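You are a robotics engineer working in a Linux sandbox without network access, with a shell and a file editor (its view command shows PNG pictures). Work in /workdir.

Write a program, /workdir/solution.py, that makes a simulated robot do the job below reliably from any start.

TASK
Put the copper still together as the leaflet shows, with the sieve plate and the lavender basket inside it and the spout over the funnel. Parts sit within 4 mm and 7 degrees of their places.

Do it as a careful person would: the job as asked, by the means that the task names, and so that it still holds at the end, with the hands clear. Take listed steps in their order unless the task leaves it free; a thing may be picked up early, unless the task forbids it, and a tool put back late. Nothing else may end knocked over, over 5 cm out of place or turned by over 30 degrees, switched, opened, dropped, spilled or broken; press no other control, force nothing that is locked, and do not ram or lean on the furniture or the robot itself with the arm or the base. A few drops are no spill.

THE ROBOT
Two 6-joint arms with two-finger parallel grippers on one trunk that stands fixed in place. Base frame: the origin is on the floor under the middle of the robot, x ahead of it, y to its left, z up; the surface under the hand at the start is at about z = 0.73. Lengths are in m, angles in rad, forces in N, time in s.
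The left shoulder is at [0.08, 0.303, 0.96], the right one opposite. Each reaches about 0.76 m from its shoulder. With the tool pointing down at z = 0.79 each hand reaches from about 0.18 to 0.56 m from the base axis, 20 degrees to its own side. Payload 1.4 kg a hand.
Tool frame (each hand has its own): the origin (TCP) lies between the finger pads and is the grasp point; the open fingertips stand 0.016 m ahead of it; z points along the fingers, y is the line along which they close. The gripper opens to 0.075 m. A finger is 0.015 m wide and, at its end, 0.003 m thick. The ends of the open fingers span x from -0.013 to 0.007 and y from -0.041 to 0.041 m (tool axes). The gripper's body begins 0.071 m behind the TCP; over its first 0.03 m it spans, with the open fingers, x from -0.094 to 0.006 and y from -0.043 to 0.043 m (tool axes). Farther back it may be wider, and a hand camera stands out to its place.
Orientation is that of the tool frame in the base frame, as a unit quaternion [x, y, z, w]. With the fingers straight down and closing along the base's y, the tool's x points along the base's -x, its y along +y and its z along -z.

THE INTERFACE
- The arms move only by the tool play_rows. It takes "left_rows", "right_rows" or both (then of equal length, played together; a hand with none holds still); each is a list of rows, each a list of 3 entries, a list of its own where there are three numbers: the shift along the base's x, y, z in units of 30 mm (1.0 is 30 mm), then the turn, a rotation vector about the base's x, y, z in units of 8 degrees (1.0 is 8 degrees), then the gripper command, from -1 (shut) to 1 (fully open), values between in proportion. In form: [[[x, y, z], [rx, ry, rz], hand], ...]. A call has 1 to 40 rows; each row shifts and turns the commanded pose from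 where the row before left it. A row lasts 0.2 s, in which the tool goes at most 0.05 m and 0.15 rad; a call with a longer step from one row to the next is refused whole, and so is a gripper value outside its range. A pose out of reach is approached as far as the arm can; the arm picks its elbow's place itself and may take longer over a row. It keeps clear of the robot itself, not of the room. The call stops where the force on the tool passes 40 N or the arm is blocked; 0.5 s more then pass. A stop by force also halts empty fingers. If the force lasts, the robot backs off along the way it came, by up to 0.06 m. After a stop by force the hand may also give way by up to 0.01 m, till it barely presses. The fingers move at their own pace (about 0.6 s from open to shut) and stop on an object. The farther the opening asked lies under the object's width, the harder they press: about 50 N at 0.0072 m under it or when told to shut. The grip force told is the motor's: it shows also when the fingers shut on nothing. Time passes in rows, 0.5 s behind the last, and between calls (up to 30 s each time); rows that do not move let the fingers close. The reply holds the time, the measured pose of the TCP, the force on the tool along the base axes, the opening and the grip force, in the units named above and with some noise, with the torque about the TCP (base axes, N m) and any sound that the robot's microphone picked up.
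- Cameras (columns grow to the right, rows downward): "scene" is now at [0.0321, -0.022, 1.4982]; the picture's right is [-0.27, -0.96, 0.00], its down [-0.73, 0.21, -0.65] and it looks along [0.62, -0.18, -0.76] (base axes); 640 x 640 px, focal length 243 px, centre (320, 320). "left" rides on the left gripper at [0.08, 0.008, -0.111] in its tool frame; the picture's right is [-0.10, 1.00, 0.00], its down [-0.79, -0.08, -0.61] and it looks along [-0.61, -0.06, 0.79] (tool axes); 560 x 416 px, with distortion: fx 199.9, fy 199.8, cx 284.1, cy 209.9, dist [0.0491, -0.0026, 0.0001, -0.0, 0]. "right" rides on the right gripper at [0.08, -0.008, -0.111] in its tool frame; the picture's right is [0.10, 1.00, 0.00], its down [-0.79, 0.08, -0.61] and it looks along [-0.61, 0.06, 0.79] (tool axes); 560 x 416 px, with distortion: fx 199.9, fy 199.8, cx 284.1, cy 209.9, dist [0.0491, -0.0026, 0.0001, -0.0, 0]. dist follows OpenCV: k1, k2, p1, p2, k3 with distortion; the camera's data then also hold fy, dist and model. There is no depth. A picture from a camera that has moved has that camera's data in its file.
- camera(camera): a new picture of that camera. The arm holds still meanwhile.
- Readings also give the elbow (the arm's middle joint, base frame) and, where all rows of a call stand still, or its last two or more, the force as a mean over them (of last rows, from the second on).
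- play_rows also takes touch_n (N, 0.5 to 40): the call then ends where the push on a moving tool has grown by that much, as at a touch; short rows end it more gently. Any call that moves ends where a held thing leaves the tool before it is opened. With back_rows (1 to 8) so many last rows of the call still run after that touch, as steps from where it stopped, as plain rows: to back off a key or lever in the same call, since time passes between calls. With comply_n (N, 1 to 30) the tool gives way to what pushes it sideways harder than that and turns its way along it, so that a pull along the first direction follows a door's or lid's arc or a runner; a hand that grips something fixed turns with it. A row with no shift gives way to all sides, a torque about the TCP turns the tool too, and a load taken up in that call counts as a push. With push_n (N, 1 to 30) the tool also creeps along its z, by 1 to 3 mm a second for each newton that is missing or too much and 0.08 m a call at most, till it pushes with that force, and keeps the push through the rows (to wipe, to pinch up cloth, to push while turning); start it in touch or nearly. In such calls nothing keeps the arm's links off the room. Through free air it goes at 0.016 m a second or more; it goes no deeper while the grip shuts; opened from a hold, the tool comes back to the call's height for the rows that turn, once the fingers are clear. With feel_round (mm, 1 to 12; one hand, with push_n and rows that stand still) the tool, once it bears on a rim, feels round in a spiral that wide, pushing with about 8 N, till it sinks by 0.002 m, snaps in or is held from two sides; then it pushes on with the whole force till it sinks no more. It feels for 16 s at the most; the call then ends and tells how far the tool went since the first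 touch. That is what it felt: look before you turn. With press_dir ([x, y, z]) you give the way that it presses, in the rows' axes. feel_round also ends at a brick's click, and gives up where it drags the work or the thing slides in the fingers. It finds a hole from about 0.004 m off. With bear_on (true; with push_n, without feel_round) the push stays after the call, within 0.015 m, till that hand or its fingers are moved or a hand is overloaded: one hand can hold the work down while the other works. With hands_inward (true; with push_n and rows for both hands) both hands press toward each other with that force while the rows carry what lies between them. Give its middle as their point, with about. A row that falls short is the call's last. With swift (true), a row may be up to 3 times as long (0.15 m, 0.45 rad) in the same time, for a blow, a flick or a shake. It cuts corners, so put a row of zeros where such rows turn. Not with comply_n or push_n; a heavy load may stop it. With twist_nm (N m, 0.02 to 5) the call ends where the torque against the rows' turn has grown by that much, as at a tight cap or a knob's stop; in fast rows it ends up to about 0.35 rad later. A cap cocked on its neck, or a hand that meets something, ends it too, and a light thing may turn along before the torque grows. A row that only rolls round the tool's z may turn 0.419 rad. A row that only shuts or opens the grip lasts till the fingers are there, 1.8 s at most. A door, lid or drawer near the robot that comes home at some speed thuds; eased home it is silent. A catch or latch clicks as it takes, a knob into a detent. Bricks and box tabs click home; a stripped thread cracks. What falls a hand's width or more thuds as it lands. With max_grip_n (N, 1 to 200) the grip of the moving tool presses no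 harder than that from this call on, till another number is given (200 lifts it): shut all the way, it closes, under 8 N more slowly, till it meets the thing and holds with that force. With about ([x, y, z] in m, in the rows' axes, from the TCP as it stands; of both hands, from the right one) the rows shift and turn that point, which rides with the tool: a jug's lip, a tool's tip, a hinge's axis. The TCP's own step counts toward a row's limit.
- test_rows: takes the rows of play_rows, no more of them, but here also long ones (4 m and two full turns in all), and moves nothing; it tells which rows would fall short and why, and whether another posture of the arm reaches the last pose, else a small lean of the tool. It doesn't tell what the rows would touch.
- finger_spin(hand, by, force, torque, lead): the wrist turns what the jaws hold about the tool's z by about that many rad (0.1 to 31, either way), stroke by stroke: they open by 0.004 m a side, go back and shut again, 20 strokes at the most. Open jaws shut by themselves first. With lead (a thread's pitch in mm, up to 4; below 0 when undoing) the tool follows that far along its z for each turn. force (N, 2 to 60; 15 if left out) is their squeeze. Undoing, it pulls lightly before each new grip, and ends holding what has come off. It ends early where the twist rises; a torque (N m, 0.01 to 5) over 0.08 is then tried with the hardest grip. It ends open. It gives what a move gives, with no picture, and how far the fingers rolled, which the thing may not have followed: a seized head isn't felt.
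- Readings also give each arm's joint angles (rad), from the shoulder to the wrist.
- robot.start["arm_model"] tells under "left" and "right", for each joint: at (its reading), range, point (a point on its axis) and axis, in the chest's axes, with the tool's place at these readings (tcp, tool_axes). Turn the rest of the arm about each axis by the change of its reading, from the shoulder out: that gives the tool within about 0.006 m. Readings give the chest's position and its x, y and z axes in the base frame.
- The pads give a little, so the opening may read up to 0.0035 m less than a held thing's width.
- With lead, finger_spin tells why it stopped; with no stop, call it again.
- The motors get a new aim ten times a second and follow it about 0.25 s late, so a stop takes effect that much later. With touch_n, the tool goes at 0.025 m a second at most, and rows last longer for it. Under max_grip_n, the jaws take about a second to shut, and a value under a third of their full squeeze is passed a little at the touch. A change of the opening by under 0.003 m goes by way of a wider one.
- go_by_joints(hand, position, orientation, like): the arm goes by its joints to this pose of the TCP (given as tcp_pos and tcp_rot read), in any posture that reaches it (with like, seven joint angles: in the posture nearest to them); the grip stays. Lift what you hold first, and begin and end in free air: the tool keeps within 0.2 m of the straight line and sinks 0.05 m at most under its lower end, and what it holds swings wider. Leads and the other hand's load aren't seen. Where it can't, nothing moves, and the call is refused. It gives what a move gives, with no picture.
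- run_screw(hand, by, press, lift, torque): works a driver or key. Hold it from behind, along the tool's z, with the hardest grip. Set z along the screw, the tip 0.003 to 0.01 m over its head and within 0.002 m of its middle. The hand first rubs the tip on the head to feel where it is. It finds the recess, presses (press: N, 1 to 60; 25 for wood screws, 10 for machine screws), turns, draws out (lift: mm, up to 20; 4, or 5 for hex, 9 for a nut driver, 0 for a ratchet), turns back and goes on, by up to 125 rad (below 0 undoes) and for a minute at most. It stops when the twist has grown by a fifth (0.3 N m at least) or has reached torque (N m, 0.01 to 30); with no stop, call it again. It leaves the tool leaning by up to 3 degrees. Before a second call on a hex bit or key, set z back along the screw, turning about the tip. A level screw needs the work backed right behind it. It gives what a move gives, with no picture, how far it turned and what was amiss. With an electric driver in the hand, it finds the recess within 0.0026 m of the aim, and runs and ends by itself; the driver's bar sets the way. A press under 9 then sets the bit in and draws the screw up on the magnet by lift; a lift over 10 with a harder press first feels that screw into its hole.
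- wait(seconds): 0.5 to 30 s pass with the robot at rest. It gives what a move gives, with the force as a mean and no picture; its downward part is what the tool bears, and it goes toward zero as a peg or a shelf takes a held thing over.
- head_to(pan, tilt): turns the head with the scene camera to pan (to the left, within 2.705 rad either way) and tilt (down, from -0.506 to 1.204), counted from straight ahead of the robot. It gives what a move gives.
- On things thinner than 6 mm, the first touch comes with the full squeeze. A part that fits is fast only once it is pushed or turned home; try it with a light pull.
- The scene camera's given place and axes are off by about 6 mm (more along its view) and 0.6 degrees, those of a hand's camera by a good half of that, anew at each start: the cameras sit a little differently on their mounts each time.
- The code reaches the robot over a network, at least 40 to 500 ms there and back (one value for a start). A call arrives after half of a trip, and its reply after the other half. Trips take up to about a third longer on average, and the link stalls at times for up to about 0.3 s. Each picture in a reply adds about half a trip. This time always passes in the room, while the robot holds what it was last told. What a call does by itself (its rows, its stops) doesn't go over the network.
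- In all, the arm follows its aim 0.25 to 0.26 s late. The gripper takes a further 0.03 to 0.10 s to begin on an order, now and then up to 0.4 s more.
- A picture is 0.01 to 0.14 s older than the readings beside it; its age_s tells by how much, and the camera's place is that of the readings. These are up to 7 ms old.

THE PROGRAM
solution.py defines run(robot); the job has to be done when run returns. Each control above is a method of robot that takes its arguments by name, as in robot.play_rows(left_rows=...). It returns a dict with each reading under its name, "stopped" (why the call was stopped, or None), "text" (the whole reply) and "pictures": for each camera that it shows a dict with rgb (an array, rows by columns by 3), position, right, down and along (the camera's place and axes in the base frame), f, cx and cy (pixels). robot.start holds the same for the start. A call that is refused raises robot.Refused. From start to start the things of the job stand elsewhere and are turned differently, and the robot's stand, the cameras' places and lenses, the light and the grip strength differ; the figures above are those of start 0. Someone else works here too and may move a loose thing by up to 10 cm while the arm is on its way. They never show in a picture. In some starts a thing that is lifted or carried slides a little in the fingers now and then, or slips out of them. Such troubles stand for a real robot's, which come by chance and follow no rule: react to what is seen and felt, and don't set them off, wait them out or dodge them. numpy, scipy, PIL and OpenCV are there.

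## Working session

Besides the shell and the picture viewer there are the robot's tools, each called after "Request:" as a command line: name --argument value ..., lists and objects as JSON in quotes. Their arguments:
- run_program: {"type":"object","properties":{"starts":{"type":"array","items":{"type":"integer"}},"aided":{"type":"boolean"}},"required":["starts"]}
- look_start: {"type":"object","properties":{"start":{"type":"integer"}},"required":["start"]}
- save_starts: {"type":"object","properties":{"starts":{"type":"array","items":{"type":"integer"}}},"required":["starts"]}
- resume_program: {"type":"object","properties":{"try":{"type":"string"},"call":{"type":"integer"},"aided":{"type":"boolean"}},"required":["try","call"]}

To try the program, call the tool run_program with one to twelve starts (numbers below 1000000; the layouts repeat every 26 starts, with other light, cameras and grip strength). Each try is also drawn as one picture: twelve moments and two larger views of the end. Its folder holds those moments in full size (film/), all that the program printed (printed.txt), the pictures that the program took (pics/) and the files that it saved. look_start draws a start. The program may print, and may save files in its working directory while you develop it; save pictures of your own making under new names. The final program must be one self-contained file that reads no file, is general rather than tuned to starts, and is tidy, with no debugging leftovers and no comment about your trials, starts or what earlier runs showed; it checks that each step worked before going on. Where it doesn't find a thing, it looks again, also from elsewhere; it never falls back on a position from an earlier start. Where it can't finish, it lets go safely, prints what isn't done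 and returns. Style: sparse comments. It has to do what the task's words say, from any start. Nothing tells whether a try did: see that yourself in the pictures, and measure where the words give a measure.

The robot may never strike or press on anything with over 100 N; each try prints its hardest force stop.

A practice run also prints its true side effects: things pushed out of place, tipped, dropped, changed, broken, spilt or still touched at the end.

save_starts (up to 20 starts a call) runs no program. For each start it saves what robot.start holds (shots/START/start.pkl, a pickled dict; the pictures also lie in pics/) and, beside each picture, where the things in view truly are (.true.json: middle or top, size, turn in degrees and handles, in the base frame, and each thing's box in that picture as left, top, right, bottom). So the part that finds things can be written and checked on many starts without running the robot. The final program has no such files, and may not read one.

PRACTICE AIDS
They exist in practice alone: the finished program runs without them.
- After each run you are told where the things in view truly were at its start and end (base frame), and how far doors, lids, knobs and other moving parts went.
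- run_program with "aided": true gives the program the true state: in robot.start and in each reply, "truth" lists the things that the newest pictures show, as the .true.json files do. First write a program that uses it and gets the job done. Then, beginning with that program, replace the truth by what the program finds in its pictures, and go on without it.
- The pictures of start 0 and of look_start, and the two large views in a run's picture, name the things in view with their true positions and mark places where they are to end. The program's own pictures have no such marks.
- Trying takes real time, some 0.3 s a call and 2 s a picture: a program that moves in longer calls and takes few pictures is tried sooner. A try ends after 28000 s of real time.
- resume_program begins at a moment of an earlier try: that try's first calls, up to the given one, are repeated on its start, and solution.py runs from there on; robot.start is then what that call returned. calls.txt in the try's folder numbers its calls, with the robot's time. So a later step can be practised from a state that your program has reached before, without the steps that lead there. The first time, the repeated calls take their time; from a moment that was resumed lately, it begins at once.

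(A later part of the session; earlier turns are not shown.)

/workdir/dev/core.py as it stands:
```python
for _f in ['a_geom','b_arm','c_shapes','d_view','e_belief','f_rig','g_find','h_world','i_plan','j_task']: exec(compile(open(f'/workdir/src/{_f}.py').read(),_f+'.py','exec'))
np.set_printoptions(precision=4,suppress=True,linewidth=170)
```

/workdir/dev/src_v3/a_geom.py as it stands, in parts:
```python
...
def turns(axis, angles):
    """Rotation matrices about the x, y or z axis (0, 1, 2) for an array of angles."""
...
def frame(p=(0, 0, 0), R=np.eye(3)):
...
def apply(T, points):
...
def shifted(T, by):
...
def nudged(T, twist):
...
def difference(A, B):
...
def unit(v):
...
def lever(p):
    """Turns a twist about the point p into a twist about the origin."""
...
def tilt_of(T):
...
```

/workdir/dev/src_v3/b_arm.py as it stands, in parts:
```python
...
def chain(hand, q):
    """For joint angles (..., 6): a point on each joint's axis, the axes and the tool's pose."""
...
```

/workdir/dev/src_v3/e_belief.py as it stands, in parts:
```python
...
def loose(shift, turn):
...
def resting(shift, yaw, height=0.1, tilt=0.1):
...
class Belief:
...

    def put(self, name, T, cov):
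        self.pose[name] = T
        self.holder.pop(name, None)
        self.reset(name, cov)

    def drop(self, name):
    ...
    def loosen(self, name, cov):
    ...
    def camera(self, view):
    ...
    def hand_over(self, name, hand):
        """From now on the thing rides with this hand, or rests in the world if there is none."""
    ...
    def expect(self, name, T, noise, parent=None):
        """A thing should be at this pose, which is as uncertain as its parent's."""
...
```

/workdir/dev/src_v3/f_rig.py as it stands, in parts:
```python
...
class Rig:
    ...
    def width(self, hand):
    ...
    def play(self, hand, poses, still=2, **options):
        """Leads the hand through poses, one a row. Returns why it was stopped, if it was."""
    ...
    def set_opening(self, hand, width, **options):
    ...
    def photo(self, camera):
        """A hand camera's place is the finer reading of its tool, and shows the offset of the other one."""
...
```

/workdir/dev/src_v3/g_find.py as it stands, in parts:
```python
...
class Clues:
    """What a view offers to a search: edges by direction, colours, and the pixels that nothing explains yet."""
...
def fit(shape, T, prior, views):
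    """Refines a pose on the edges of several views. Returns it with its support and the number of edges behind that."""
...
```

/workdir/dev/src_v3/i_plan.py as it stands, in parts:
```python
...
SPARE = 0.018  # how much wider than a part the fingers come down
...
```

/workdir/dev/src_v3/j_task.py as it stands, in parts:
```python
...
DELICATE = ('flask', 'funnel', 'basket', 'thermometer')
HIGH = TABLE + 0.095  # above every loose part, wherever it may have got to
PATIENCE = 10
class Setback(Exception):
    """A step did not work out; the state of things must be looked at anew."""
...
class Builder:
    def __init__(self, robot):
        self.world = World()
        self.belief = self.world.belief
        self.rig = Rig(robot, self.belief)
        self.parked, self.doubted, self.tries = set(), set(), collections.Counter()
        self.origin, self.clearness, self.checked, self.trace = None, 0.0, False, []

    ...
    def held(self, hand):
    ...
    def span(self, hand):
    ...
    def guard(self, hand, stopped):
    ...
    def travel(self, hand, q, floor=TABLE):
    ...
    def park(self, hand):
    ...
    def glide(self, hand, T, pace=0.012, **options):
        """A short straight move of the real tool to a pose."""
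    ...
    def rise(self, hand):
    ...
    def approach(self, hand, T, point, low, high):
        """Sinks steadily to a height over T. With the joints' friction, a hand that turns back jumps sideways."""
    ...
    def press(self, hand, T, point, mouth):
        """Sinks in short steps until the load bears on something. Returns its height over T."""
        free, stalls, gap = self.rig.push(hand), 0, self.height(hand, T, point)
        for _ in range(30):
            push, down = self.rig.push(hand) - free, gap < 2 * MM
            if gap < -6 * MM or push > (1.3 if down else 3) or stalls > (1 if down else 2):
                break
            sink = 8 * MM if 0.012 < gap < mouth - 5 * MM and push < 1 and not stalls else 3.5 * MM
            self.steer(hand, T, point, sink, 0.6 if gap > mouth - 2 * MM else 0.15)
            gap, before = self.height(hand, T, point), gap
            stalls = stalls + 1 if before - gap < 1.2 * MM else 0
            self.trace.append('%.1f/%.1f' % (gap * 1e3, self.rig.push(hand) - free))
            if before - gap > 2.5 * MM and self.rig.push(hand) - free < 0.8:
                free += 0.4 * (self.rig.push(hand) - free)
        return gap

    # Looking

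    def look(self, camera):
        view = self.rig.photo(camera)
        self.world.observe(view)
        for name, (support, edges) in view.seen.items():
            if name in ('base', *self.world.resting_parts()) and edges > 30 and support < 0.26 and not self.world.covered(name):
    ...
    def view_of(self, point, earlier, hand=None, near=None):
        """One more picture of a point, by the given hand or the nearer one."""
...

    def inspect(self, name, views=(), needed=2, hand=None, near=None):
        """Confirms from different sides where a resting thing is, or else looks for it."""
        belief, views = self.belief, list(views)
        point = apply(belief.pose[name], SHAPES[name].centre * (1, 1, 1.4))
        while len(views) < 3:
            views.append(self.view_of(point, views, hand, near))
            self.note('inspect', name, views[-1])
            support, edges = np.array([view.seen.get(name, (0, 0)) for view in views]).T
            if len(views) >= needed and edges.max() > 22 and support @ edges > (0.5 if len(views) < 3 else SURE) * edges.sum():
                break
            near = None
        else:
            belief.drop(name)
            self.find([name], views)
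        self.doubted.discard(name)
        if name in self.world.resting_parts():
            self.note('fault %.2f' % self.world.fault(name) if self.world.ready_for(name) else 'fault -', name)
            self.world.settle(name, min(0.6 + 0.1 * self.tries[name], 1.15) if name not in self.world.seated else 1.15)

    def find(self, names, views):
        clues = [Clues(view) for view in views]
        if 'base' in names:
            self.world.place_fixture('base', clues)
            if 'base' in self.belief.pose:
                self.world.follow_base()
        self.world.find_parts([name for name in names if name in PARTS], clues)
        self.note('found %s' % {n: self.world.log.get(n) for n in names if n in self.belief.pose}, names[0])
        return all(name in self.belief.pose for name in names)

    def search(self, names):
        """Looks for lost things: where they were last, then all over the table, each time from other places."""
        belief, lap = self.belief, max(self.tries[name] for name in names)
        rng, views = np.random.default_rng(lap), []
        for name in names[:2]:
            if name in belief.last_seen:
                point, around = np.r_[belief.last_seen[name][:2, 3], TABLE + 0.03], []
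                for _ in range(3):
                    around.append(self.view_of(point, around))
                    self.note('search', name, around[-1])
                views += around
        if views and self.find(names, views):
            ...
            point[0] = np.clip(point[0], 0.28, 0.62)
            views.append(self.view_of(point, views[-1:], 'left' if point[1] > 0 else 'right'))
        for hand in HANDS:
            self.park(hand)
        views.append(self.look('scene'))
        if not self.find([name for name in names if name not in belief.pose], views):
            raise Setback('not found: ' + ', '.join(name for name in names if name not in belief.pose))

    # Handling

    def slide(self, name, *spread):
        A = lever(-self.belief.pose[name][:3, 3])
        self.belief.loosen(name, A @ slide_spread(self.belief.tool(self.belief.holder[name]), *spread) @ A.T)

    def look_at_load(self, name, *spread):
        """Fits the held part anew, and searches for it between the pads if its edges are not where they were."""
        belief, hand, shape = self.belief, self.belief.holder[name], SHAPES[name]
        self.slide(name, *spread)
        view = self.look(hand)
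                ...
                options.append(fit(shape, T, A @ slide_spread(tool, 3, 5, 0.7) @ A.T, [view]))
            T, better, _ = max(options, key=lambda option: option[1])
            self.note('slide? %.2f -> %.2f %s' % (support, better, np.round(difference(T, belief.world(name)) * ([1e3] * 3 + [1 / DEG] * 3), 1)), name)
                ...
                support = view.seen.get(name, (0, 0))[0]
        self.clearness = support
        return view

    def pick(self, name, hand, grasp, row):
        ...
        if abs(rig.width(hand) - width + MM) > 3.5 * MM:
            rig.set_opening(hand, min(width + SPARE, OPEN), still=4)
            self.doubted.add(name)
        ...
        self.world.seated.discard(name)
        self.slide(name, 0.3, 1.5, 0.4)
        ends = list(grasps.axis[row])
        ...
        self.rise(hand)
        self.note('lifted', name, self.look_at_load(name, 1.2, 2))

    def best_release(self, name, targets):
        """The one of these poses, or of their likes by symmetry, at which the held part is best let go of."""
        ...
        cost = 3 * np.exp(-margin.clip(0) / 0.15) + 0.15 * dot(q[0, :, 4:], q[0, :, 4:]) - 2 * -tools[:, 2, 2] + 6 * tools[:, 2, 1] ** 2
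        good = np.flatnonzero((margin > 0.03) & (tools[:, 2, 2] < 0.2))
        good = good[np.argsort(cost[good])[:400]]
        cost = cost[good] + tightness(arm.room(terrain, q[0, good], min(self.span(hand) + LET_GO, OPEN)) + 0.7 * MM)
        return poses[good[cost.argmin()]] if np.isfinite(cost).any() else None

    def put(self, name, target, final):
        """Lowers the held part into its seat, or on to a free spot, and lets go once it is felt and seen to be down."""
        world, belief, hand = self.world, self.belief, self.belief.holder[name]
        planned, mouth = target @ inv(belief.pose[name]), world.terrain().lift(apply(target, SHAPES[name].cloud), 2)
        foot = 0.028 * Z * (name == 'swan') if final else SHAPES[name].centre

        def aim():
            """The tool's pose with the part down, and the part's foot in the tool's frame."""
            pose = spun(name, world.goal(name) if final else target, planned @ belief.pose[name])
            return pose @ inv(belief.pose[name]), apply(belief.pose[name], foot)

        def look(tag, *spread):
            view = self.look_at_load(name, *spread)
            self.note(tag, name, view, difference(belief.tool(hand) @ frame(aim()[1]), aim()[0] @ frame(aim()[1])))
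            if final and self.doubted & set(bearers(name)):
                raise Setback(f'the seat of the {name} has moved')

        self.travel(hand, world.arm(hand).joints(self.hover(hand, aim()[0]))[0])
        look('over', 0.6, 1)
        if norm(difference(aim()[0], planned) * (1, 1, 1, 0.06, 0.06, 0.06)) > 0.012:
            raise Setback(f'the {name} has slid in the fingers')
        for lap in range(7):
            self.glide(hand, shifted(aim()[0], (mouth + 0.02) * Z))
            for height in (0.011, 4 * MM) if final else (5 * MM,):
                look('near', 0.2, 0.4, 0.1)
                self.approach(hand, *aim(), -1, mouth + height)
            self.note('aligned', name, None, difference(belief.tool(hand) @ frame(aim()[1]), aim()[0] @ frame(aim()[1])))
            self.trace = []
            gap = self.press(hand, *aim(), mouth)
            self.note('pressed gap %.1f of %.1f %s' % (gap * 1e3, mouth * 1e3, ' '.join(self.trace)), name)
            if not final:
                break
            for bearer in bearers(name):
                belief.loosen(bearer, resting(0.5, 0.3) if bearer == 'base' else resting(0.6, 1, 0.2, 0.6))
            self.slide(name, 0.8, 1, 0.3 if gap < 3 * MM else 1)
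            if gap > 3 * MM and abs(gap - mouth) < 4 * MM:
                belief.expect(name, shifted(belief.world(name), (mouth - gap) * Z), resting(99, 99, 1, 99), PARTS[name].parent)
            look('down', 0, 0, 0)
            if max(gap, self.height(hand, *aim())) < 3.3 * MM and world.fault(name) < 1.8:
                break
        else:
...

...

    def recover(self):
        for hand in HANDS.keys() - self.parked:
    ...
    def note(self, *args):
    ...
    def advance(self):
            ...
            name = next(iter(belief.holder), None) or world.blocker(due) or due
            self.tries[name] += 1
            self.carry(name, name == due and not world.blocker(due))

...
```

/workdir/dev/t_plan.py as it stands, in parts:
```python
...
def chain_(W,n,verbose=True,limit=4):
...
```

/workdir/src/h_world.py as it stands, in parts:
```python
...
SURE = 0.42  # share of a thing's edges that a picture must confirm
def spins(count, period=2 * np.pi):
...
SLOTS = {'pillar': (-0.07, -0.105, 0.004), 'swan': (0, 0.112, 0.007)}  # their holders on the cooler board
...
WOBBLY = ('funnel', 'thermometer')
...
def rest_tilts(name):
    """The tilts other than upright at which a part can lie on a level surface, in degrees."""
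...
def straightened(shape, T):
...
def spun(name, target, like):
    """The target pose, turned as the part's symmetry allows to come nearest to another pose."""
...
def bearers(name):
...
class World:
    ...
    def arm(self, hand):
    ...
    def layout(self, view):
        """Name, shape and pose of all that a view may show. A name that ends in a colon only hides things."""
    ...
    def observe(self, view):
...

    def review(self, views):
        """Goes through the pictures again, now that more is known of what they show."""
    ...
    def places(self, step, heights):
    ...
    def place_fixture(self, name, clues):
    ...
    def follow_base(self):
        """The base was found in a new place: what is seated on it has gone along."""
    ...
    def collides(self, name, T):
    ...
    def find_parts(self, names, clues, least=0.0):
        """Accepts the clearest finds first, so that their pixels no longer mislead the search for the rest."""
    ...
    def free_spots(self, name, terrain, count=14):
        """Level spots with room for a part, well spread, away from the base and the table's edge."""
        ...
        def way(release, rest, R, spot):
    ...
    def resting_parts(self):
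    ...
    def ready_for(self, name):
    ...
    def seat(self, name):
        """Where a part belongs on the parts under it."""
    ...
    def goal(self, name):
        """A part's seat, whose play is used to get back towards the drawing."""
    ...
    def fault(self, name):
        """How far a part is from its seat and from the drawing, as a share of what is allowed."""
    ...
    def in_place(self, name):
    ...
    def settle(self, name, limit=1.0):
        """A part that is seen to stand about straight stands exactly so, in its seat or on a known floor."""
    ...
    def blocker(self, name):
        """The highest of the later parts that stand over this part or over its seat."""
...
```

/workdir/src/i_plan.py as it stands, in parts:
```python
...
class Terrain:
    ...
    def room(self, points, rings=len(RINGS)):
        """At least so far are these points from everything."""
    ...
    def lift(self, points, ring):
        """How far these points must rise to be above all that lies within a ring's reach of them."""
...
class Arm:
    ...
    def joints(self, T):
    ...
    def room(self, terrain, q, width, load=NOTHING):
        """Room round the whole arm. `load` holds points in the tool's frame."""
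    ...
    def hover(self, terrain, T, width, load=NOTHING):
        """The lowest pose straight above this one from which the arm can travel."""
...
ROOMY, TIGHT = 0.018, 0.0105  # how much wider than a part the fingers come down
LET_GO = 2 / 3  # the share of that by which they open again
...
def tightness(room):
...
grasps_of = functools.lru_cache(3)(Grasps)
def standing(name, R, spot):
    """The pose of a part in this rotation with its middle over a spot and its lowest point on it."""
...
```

```bash
cd /workdir/dev; mkdir -p /tmp/snap/src; cat > t_att.py <<'E'
from t_plan import *
s=int(sys.argv[1]);rng=np.random.default_rng(s)
for n in [a for a in sys.argv[2:]] or PARTS:
    Rs=[turns(0,a*np.pi/2) for a in (1,-1)] if n=='swan' else [turns(1,a*DEG) for a in rest_tilts(n)]
    for R in Rs:
        W=world(s,n);spots=W.free_spots(n,W.terrain([n]));spot=spots[rng.integers(len(spots))]
        W.belief.pose[n]=standing(n,turns(2,rng.uniform(0,6.3))@R,spot)
        print(s,'t%.0f'%(tilt_of(R)/DEG),spot[:2].round(2),chain_(W,n,True,5),flush=True)
E
export OMP_NUM_THREADS=1 OPENBLAS_NUM_THREADS=1; nohup python t_att.py 2 > /tmp/a0 2>&1 &
export OMP_NUM_THREADS=1 OPENBLAS_NUM_THREADS=1; nohup python t_att.py 18 > /tmp/a1 2>&1 &
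sleep 5; cd /workdir; cat > dev/ed.py <<'E'
def sub(f,a,b,cnt=1):
    f='/workdir/src/'+f;s=open(f).read();assert s.count(a)>=1,(f,a[:60]);open(f,'w').write(s.replace(a,b) if cnt==0 else s.replace(a,b,cnt))
def between(f,a,b,new):
    f='/workdir/src/'+f;s=open(f).read();i=s.index(a);j=s.index(b,i) if b else len(s);open(f,'w').write(s[:i]+new+s[j:])
J,W,P,V,B,F,R='j_task.py','h_world.py','i_plan.py','d_view.py','e_belief.py','g_find.py','f_rig.py'
E
cd dev; python - <<'E'
from ed import *
sub(J,"""HIGH = TABLE""","""STEADY = ('base', 'pillar')  # firm enough to be felt over with a part
HIGH = TABLE""")
sub(J,"self.origin, self.clearness, self.checked, self.trace = None, 0.0, False, []","self.origin, self.spare, self.clearness, self.checked, self.trace = None, ROOMY, 0.0, False, []")
sub(J,'''        """Sinks in short steps until the load bears on something. Returns its height over T."""''','''        """Sinks in short steps until the load bears on something. Returns its height over T and the force."""''')
sub(J,'''                free += 0.4 * (self.rig.push(hand) - free)
        return gap
''','''                free += 0.4 * (self.rig.push(hand) - free)
        return gap, self.rig.push(hand) - free

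    def feel_in(self, hand):
        """Spirals the load over the rim that it bears on, until it sinks into the hole."""
        stopped = self.rig.play(hand, [], still=3, push_n=4, feel_round=3, press_dir=[0, 0, -1])
        self.note('felt: %s' % stopped, self.held(hand))
        self.guard(hand, None)
''')
between(J,"    def inspect(self","    # Handling",'''    def inspect(self, name, views=(), needed=2, hand=None, near=None):
        """Confirms from different sides where a resting thing is, or else counts it as lost."""
        world, belief, views = self.world, self.belief, list(views)
        centre, point = (apply(belief.pose[name], SHAPES[name].centre * (1, 1, share)) for share in (1, 1.4))
        while len(views) < 3:
            views.append(self.view_of(point, views, hand, near))
            self.note('inspect', name, views[-1])
            support, edges = np.array([view.seen.get(name, (0, 0)) for view in views]).T
            if len(views) >= needed and edges.max() > 22 and support @ edges > (0.5 if len(views) < 3 else SURE) * edges.sum():
                break
            near = None
        else:
            world.misses.append((name, centre))
            belief.drop(name)
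            self.note('LOST', name)
        self.doubted.discard(name)
        if name in world.resting_parts():
            world.settle(name, 1.1 if name in world.seated else min(0.6 + 0.1 * self.tries[name], 1.1))
            self.note('fault %.2f' % world.fault(name) if world.ready_for(name) else 'fault -', name)

    def find(self, names, views, least):
        clues = [Clues(view) for view in views]
        if 'base' in names:
            self.world.place_fixture('base', clues)
            if 'base' in self.belief.pose:
                self.world.follow_base()
        self.world.find_parts([name for name in names if name in PARTS], clues, least)
        self.note('found %s' % {n: self.world.log.get(n) for n in names if n in self.belief.pose}, names[0])
        return [name for name in names if name not in self.belief.pose]

    def search(self, names):
        """Looks for lost things: where they were last, then all over the table, each time from other places."""
        world, belief = self.world, self.belief
        rng, views = np.random.default_rng(max(self.tries[name] for name in names)), []
        for name in [name for name in names if name in belief.last_seen][:2]:
            centre, around = apply(belief.last_seen[name], SHAPES[name].centre), []
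            points = [np.r_[centre[:2] + rng.normal(size=2) * 0.01, TABLE + 0.03]] * 3
            if name in PARTS and world.ready_for(name) and norm((world.seat(name)[:3, 3] - centre)[:2]) < 0.03:
                points = [apply(world.seat(name), SHAPES[name].centre)] * 2 + points[:2]
            for point in points:
                around.append(self.view_of(point, around))
                self.note('search', name, around[-1])
            views += around
        names = self.find(names, views, 0.45) if views else names
        if not names:
            return
        for ahead, aside in itertools.product((-0.2, 0), (0.36, 0.12, -0.12, -0.36)):
            point = np.r_[belief.pose['table'][:2, 3] + (ahead, aside * (1 if ahead else -1)) + rng.normal(size=2) * 0.03, TABLE + 0.04]
            point[0] = np.clip(point[0], 0.28, 0.62)
            views.append(self.view_of(point, views[-1:], 'left' if point[1] > 0 else 'right'))
        for hand in HANDS:
            self.park(hand)
        views.append(self.look('scene'))
        names = self.find(names, views, 0)
        if names:
            raise Setback('not found: ' + ', '.join(names))

''')
between(J,"            T, better, _ = max(options","        self.clearness = support\n        return view",'''            T, better, _ = max(options, key=lambda option: option[1] - 0.15 * norm(difference(option[0], belief.world(name))))
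            self.note('slide? %.2f -> %.2f %s' % (support, better, np.round(difference(T, belief.world(name)) * ([1e3] * 3 + [1 / DEG] * 3), 1)), name)
            if better > max(support + 0.04, 0.42) + 0.15 * norm(difference(T, belief.world(name))):
                belief.pose[name] = inv(tool) @ T
                self.slide(name, 2, 3, 1)
                view = self.look(hand)
                support = view.seen.get(name, (0, 0))[0]
''')
sub(J,"rig.set_opening(hand, min(width + SPARE, OPEN), still=4)","rig.set_opening(hand, min(width + self.spare, OPEN), still=4)")
sub(J,"self.slide(name, 0.3, 1.5, 0.4)","self.slide(name, 0.3, 1, 0.4)")
sub(J,"self.look_at_load(name, 1.2, 2))","self.look_at_load(name, 1.2, 1.2))")
sub(J,"tightness(arm.room(terrain, q[0, good], min(self.span(hand) + LET_GO, OPEN)) + 0.7 * MM)","tightness(arm.room(terrain, q[0, good], min(self.span(hand) + LET_GO * self.spare, OPEN)) + 1.5 * MM)")
sub(J,"good = np.flatnonzero((margin > 0.03) & (tools[:, 2, 2] < 0.2))","good = np.flatnonzero((margin > 0.02) & (tools[:, 2, 2] < 0.2))")
between(J,"    def put(self","    def recover(self",'''    def put(self, name, target, final):
        """Lowers the held part into its seat, its holder or on to a free spot, and lets go once it is down."""
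        world, belief, hand = self.world, self.belief, self.belief.holder[name]
        parent = PARTS[name].parent if final else 'cooler board' if name == 'swan' and tilt_of(target) < 0.2 else None
        planned, mouth = target @ inv(belief.pose[name]), world.terrain().lift(apply(target, SHAPES[name].cloud), 2)
        foot = 0.028 * Z * (name == 'swan') if parent else SHAPES[name].centre
        on_parent = inv(belief.pose[parent]) @ target if parent else None

        def place():
            pose = world.goal(name) if final else belief.pose[parent] @ on_parent if parent else target
            return spun(name, pose, planned @ belief.pose[name])

        def aim(beyond=0.0):
            """The tool's pose with the part down, shifted the way that the camera judges worst, and the part's foot."""
            tool, point = place() @ inv(belief.pose[name]), apply(belief.pose[name], foot)
            return shifted(tool, beyond * unit(tool[:3, :3] @ (point - MOUNT[hand][:3, 3]) * (1, 1, 0))), point

        def look(tag, *spread):
            view = self.look_at_load(name, *spread)
            self.note(tag, name, view, difference(belief.tool(hand) @ frame(aim()[1]), aim()[0] @ frame(aim()[1])))
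            if final and self.doubted & set(bearers(name)):
                raise Setback(f'the seat of the {name} has moved')

        self.travel(hand, world.arm(hand).joints(self.hover(hand, aim()[0]))[0])
        look('over', 1.2, 0.8)
        if norm(difference(aim()[0], planned) * (1, 1, 1, 0.06, 0.06, 0.06)) > 0.012:
            raise Setback(f'the {name} has slid in the fingers')
        for beyond in np.array([0, 0, 1.3, -1.3, 2.6, -2.6]) * MM:
            self.glide(hand, shifted(aim()[0], (mouth + 0.02) * Z))
            self.approach(hand, *aim(), mouth + 0.014, mouth + 0.03)
            for height in (0.011, 4 * MM) if parent else (5 * MM,):
                look('near', 0.2, 0.3, 0.1)
                self.approach(hand, *aim(beyond), -1, mouth + height)
            self.note('aligned', name, None, difference(belief.tool(hand) @ frame(aim()[1]), aim()[0] @ frame(aim()[1])))
            self.trace = []
            gap, push = self.press(hand, *aim(beyond), mouth)
            self.note('pressed gap %.1f of %.1f %s' % (gap * 1e3, mouth * 1e3, ' '.join(self.trace)), name)
            if not parent:
                break
            for bearer in bearers(name) if final else [parent]:
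                belief.loosen(bearer, resting(0.6, 1, 0.2, 0.6) if bearer in PARTS else resting(0.5, 0.3))
            self.slide(name, 0.8, 0.8, 0.3 if gap < 3 * MM else 1)
            if gap > 3 * MM and abs(gap - mouth) < 4.5 * MM:
                belief.expect(name, shifted(belief.world(name), (mouth - gap) * Z), resting(99, 99, 1, 99), parent)
            if gap > 3 * MM and parent in STEADY:
                self.feel_in(hand)
                self.slide(name, 0.8, 2, 0.5)
                gap, push = self.height(hand, *aim()), 0
                self.note('then gap %.1f of %.1f' % (gap * 1e3, mouth * 1e3), name)
            if -4.5 * MM < gap < 3.3 * MM:
                belief.expect(name, place(), resting(1.5, 99, 1, 99), parent)
            if gap < 5 * MM:
                look('down', 0, 0, 0)
            off = difference(belief.world(name), place())
            if -4.5 * MM < gap < 3.3 * MM and abs(off[2]) < 3.3 * MM and norm(off[:2]) < 5 * MM and norm(off[3:]) < 10 * DEG:
                break
        else:
            self.rise(hand)
            return False
        self.guard(hand, self.rig.play(hand, [shifted(self.rig.pose(hand), np.clip(push - 0.3, 0, 4) * MM * Z)]))
        self.let_go(name, place(), parent)
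        return True

    def let_go(self, name, place, parent):
        belief, hand, shape = self.belief, self.belief.holder[name], SHAPES[name]
        belief.hand_over(name, None)
        T = belief.pose[name]
        if not parent and tilt_of(T) < 30 * DEG:
            belief.put(name, straightened(shape, T), resting(3, 3, 3, 1))
            belief.pose[name][2, 3] = apply(T, shape.cloud)[:, 2].min()
        belief.loosen(name, loose(2, 5))
        if parent:
            belief.expect(name, place, resting(1, 99, 0.5, 5) if name in WOBBLY else resting(1.5, 99, 0.7, 2.5), parent)
        self.rig.set_opening(hand, min(self.rig.width(hand) + LET_GO * self.spare + MM, OPEN), still=5)
        self.rise(hand)
        view = self.rig.photo(hand)
        if name in WOBBLY:
            self.world.find_lean(name, view)
        self.world.observe(view)
        self.note('left', name, view)
        self.inspect(name, [view], 3 if name in WOBBLY else 2, hand)

    def put_aside(self, name, planned=()):
        world, origin = self.world, self.origin
        terrain, present = world.terrain(), self.belief.world(name)[:3, :3]
        from_holder = name in SLOTS and tilt_of(origin) < 0.2
        back = [origin] * int(origin[2, 3] < TABLE + 0.04 and not from_holder and not world.collides(name, origin))
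        as_it_is = [standing(name, R @ present, spot) for spot in world.free_spots(name, terrain) for R in spins(12)]
        stopovers = ([way[0] for way in batch] for batch in world.stopovers(name, origin, terrain))
        for targets in itertools.chain([planned, back], stopovers, [as_it_is]):
            target = self.best_release(name, targets) if targets else None
            if target is not None and self.put(name, target, False):
                return
        raise Setback(f'nowhere to put the {name}')

    def carry(self, name, shunned=None):
        """Brings a part to its seat or a step nearer to it, or else away from a point that it is to shun."""
        world, belief, wanted, planned = self.world, self.belief, shunned is None, []
        self.tries[name] += 1
        if name not in belief.holder:
            before = belief.pose[name]
            plan = world.plan(name, wanted, shunned, max(self.tries[name] - 4, 0))
            if plan is None:
                crowder = world.crowder(name) if wanted and self.tries[name] > 1 else None
                if crowder:
                    return self.carry(crowder, before[:3, 3])
                self.doubted.add(name)
                raise Setback(f'no way to take the {name}')
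            hand, grasp, self.spare = plan.hand, inv(before) @ plan.grasp, plan.spare
            self.note('plan %s c%.1f%s lean %.0f %.0f %s' % (hand, plan.cost, 'T' * (plan.spare < ROOMY), 180 - tilt_of(plan.grasp) / DEG, 180 - tilt_of(plan.target @ grasp) / DEG, plan.final or 'relay t%.0f' % (tilt_of(plan.target) / DEG)), name)
            self.rig.opening[hand] = min(grasps_of(name).width[plan.row] + plan.spare, OPEN)
            upright = tilt_of(before) < 3 * DEG
            belief.loosen(name, resting(1.5, 3) if upright else loose(2, 4))
            self.inspect(name, needed=1 if upright else 2, hand=hand, near=world.arm(hand).joints(self.hover(hand, plan.grasp))[0])
            if name not in belief.pose or world.in_place(name) and wanted:
                return None
            belief.pose[name] = spun(name, belief.pose[name], before)
            if norm(difference(belief.pose[name] @ grasp, plan.grasp) * (1, 1, 1, 0.05, 0.05, 0.05)) > 0.008:
                return None
            self.pick(name, hand, grasp, plan.row)
            planned = [] if plan.final else [plan.target]
        target = self.best_release(name, [world.goal(name)]) if wanted and not planned else None
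        if target is None or not self.put(name, target, True):
            self.put_aside(name, planned)
        return None

''')
sub(J,"""            self.tries[name] += 1
            self.carry(name, name == due and not world.blocker(due))""","""            self.carry(name, None if name == due and not world.blocker(due) else belief.world(due)[:3, 3])""")
sub(W,'''    def review(self, views):''','''    def find_lean(self, name, view):
        """A top-heavy part may have tipped to any side in its seat."""
        belief, shape = self.belief, SHAPES[name]
        view.pose, view.blockers = belief.camera(view), [entry for entry in self.layout(view) if entry[0] != name]
        T = belief.pose[name]
        A = lever(T[:3, 3] - apply(T, shape.centre))
        starts = [T] + [nudged(T, np.r_[0, 0, 0, 7 * DEG * R[0]]) for R in spins(8)]
        fits = [fit(shape, U, A @ resting(1, 1, 0.5, 2) @ A.T, [view]) for U in starts]
        belief.pose[name] = max(fits, key=lambda f: f[1] - 0.2 * norm(difference(f[0], T)))[0]

    def review(self, views):''')
E
sleep 420; cat /tmp/a0 /tmp/a1
```

```text
2 t90 [0.36 0.15]  flas l>t0 c17 l50,40 4s; flas r c3 l0,0 1s;
2 t180 [ 0.26 -0.16]  flas r>t90 c16 l50,40 25s; flas r c7 l40,50 4s;
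2 t90 [ 0.25 -0.27]  pill r>t90 c20 l0,0 6s; pill r c8 l30,60 1s;
2 t180 [ 0.3  -0.11]  pill r>t90 c22 l60,30 7s; pill r c8 l30,60 2s;
2 t90 [0.28 0.13]  burn l>t0 c19 l40,50 4s; burn r c8 l0,0 1s;
2 t132 [ 0.27 -0.04]  burn l>t90 c21 l12,30 24s; burn r c15 l50,40 4s;
2 t180 [ 0.27 -0.04]  burn l>t90 c24 l50,40 46s; burn r c15 l50,40 3s;
2 t60 [0.26 0.3 ]  funn l c8 l0,60 5s;
2 t180 [0.35 0.1 ]  funnel NONE 1s
2 t90 [ 0.25 -0.27]  stov r>t90 c9 l0,0 21s; stov r c4 l30,60 4s;
2 t180 [ 0.26 -0.16]  stov r>t90 c14 l50,40 21s; stov r c5 l40,50 1s;
2 t90 [0.38 0.29]  buck l c5 l30,60 4s;
18 t90 [ 0.31 -0.38]  flas r c13 l33,60 1s;
18 t180 [0.37 0.07]  flas r>t90 c16 l60,30 18s; flas r c7 l40,50 1s;
18 t90 [ 0.38 -0.67]  pill r>t90 c23 l10,10 5s; pill r c8 l40,50 2s;
18 t180 [0.38 0.22]  pill r>t90 c26 l60,30 5s; pill r c9 l30,60 3s;
18 t90 [0.31 0.08]  burn r c17 l50,40 NOROUTE 11s;
18 t132 [0.44 0.1 ]  burn l>t90 c20 l12,30 17s; burn r c15 l50,40 3s;
18 t180 [0.31 0.01]  burn l>t90 c25 l50,40 37s; burn r c15 l50,40 3s;
18 t60 [ 0.37 -0.29]  funn r c5 l20,40 0s;
18 t180 [0.37 0.06]  funnel NONE 1s
18 t90 [ 0.31 -0.67]  stov r>t90 c10 l10,10 12s; stov r c4 l30,60 2s;
18 t180 [0.51 0.22]  stov l>t90 c13 l50,40 12s; stov l c4 l30,60 2s;
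18 t90 [ 0.34 -0.1 ]  buck r c9 l33,60 3s;
18 t180 [ 0.4  -0.46]  bucket NONE 163s
18 t116 [ 0.38 -0.67]  boil r c12 l46,70 3s;
18 t180 [ 0.31 -0.67]  boiler NONE 1s
18 t92 [ 0.38 -0.67]  coil r c10 l15,90 1s;
18 t180 [ 0.35 -0.1 ]  coil r>t92 c13 l50,38 20s; coil r c6 l22,70 3s;
18 t116 [ 0.31 -0.36]  sieve NONE 1s
18 t180 [0.38 0.06]  sieve NONE 1s
18 t90 [ 0.37 -0.35]  colu r c7 l20,70 2s;
18 t180 [ 0.36 -0.1 ]  colu l>t90 c13 l50,40 9s; colu l c5 l30,60 4s;
18 t90 [0.45 0.22]  bask l>t0 c20 l40,50 3s; bask r c7 l20,20 1s;
18 t118 [0.58 0.22]  bask l>t90 c16 l18,10 20s; bask l c9 l30,60 1s;
18 t180 [0.44 0.05]  bask l>t90 c16 l60,30 21s; bask l c9 l30,60 1s;
18 t56 [ 0.31 -0.05]  helm r c7 l6,50 1s;
18 t122 [ 0.31 -0.05]  helm l>t56 c33 l42,28 3s; helm l c7 l24,80 0s;
18 t180 [ 0.31 -0.14]  helmet NONE 0s
```

```bash
ps aux | grep -E "python|t_att" | grep -v grep; cat /tmp/a0; echo ------; cat /tmp/a1; cd /workdir; ls; ls src; wc -l src/*.py; cat solution.py
```

```text
2 t90 [0.36 0.15]  flas l>t0 c17 l50,40 4s; flas r c3 l0,0 1s;
2 t180 [ 0.26 -0.16]  flas r>t90 c16 l50,40 25s; flas r c7 l40,50 4s;
2 t90 [ 0.25 -0.27]  pill r>t90 c20 l0,0 6s; pill r c8 l30,60 1s;
2 t180 [ 0.3  -0.11]  pill r>t90 c22 l60,30 7s; pill r c8 l30,60 2s;
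2 t90 [0.28 0.13]  burn l>t0 c19 l40,50 4s; burn r c8 l0,0 1s;
2 t132 [ 0.27 -0.04]  burn l>t90 c21 l12,30 24s; burn r c15 l50,40 4s;
2 t180 [ 0.27 -0.04]  burn l>t90 c24 l50,40 46s; burn r c15 l50,40 3s;
2 t60 [0.26 0.3 ]  funn l c8 l0,60 5s;
2 t180 [0.35 0.1 ]  funnel NONE 1s
2 t90 [ 0.25 -0.27]  stov r>t90 c9 l0,0 21s; stov r c4 l30,60 4s;
2 t180 [ 0.26 -0.16]  stov r>t90 c14 l50,40 21s; stov r c5 l40,50 1s;
2 t90 [0.38 0.29]  buck l c5 l30,60 4s;
2 t180 [ 0.25 -0.27]  bucket NONE 244s
2 t116 [ 0.33 -0.27]  boil r c9 l36,80 2s;
2 t180 [0.44 0.28]  boiler NONE 1s
2 t92 [0.44 0.28]  coil l c6 l32,60 3s;
2 t180 [ 0.38 -0.62]  coil r>t92 c12 l50,38 42s; coil r c5 l32,60 1s;
2 t116 [ 0.29 -0.22]  sieve NONE 1s
2 t180 [ 0.58 -0.21]  sieve NONE 1s
2 t90 [0.44 0.28]  colu l c6 l20,70 1s;
2 t180 [0.56 0.27]  colu l>t90 c13 l50,40 12s; colu l c6 l30,60 1s;
2 t90 [ 0.27 -0.04]  bask r c15 l50,40 5s;
------
18 t90 [ 0.31 -0.38]  flas r c13 l33,60 1s;
18 t180 [0.37 0.07]  flas r>t90 c16 l60,30 18s; flas r c7 l40,50 1s;
18 t90 [ 0.38 -0.67]  pill r>t90 c23 l10,10 5s; pill r c8 l40,50 2s;
18 t180 [0.38 0.22]  pill r>t90 c26 l60,30 5s; pill r c9 l30,60 3s;
18 t90 [0.31 0.08]  burn r c17 l50,40 NOROUTE 11s;
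18 t132 [0.44 0.1 ]  burn l>t90 c20 l12,30 17s; burn r c15 l50,40 3s;
18 t180 [0.31 0.01]  burn l>t90 c25 l50,40 37s; burn r c15 l50,40 3s;
18 t60 [ 0.37 -0.29]  funn r c5 l20,40 0s;
18 t180 [0.37 0.06]  funnel NONE 1s
18 t90 [ 0.31 -0.67]  stov r>t90 c10 l10,10 12s; stov r c4 l30,60 2s;
18 t180 [0.51 0.22]  stov l>t90 c13 l50,40 12s; stov l c4 l30,60 2s;
18 t90 [ 0.34 -0.1 ]  buck r c9 l33,60 3s;
18 t180 [ 0.4  -0.46]  bucket NONE 163s
18 t116 [ 0.38 -0.67]  boil r c12 l46,70 3s;
18 t180 [ 0.31 -0.67]  boiler NONE 1s
18 t92 [ 0.38 -0.67]  coil r c10 l15,90 1s;
18 t180 [ 0.35 -0.1 ]  coil r>t92 c13 l50,38 20s; coil r c6 l22,70 3s;
18 t116 [ 0.31 -0.36]  sieve NONE 1s
18 t180 [0.38 0.06]  sieve NONE 1s
18 t90 [ 0.37 -0.35]  colu r c7 l20,70 2s;
18 t180 [ 0.36 -0.1 ]  colu l>t90 c13 l50,40 9s; colu l c5 l30,60 4s;
18 t90 [0.45 0.22]  bask l>t0 c20 l40,50 3s; bask r c7 l20,20 1s;
18 t118 [0.58 0.22]  bask l>t90 c16 l18,10 20s; bask l c9 l30,60 1s;
18 t180 [0.44 0.05]  bask l>t90 c16 l60,30 21s; bask l c9 l30,60 1s;
18 t56 [ 0.31 -0.05]  helm r c7 l6,50 1s;
18 t122 [ 0.31 -0.05]  helm l>t56 c33 l42,28 3s; helm l c7 l24,80 0s;
18 t180 [ 0.31 -0.14]  helmet NONE 0s
18 t90 [ 0.31 -0.67]  swan NONE 30s
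18 t90 [ 0.42 -0.48]  swan r>t88 c51T l0,2 14s; swan r c40T l40,50 15s;
18 t64 [ 0.36 -0.18]  ther r c7 l34,30 5s;
18 t90 [ 0.36 -0.18]  ther r c10 l20,70 7s;
18 t180 [0.45 0.22]  thermometer NONE 0s
dev
lay.py
pics
runs
shots
solution.py
src
start0
a_geom.py
b_arm.py
c_shapes.py
d_view.py
e_belief.py
f_rig.py
g_find.py
h_world.py
i_plan.py
j_task.py
   337 src/a_geom.py
    78 src/b_arm.py
   105 src/c_shapes.py
   172 src/d_view.py
   242 src/e_belief.py
    71 src/f_rig.py
   147 src/g_find.py
   391 src/h_world.py
   285 src/i_plan.py
   512 src/j_task.py
  2340 total
import sys,os; os.environ['OMP_NUM_THREADS']=os.environ['OPENBLAS_NUM_THREADS']='1'; sys.path.insert(0,'/workdir/dev')
from spy import *
def run(robot): go(robot)
```

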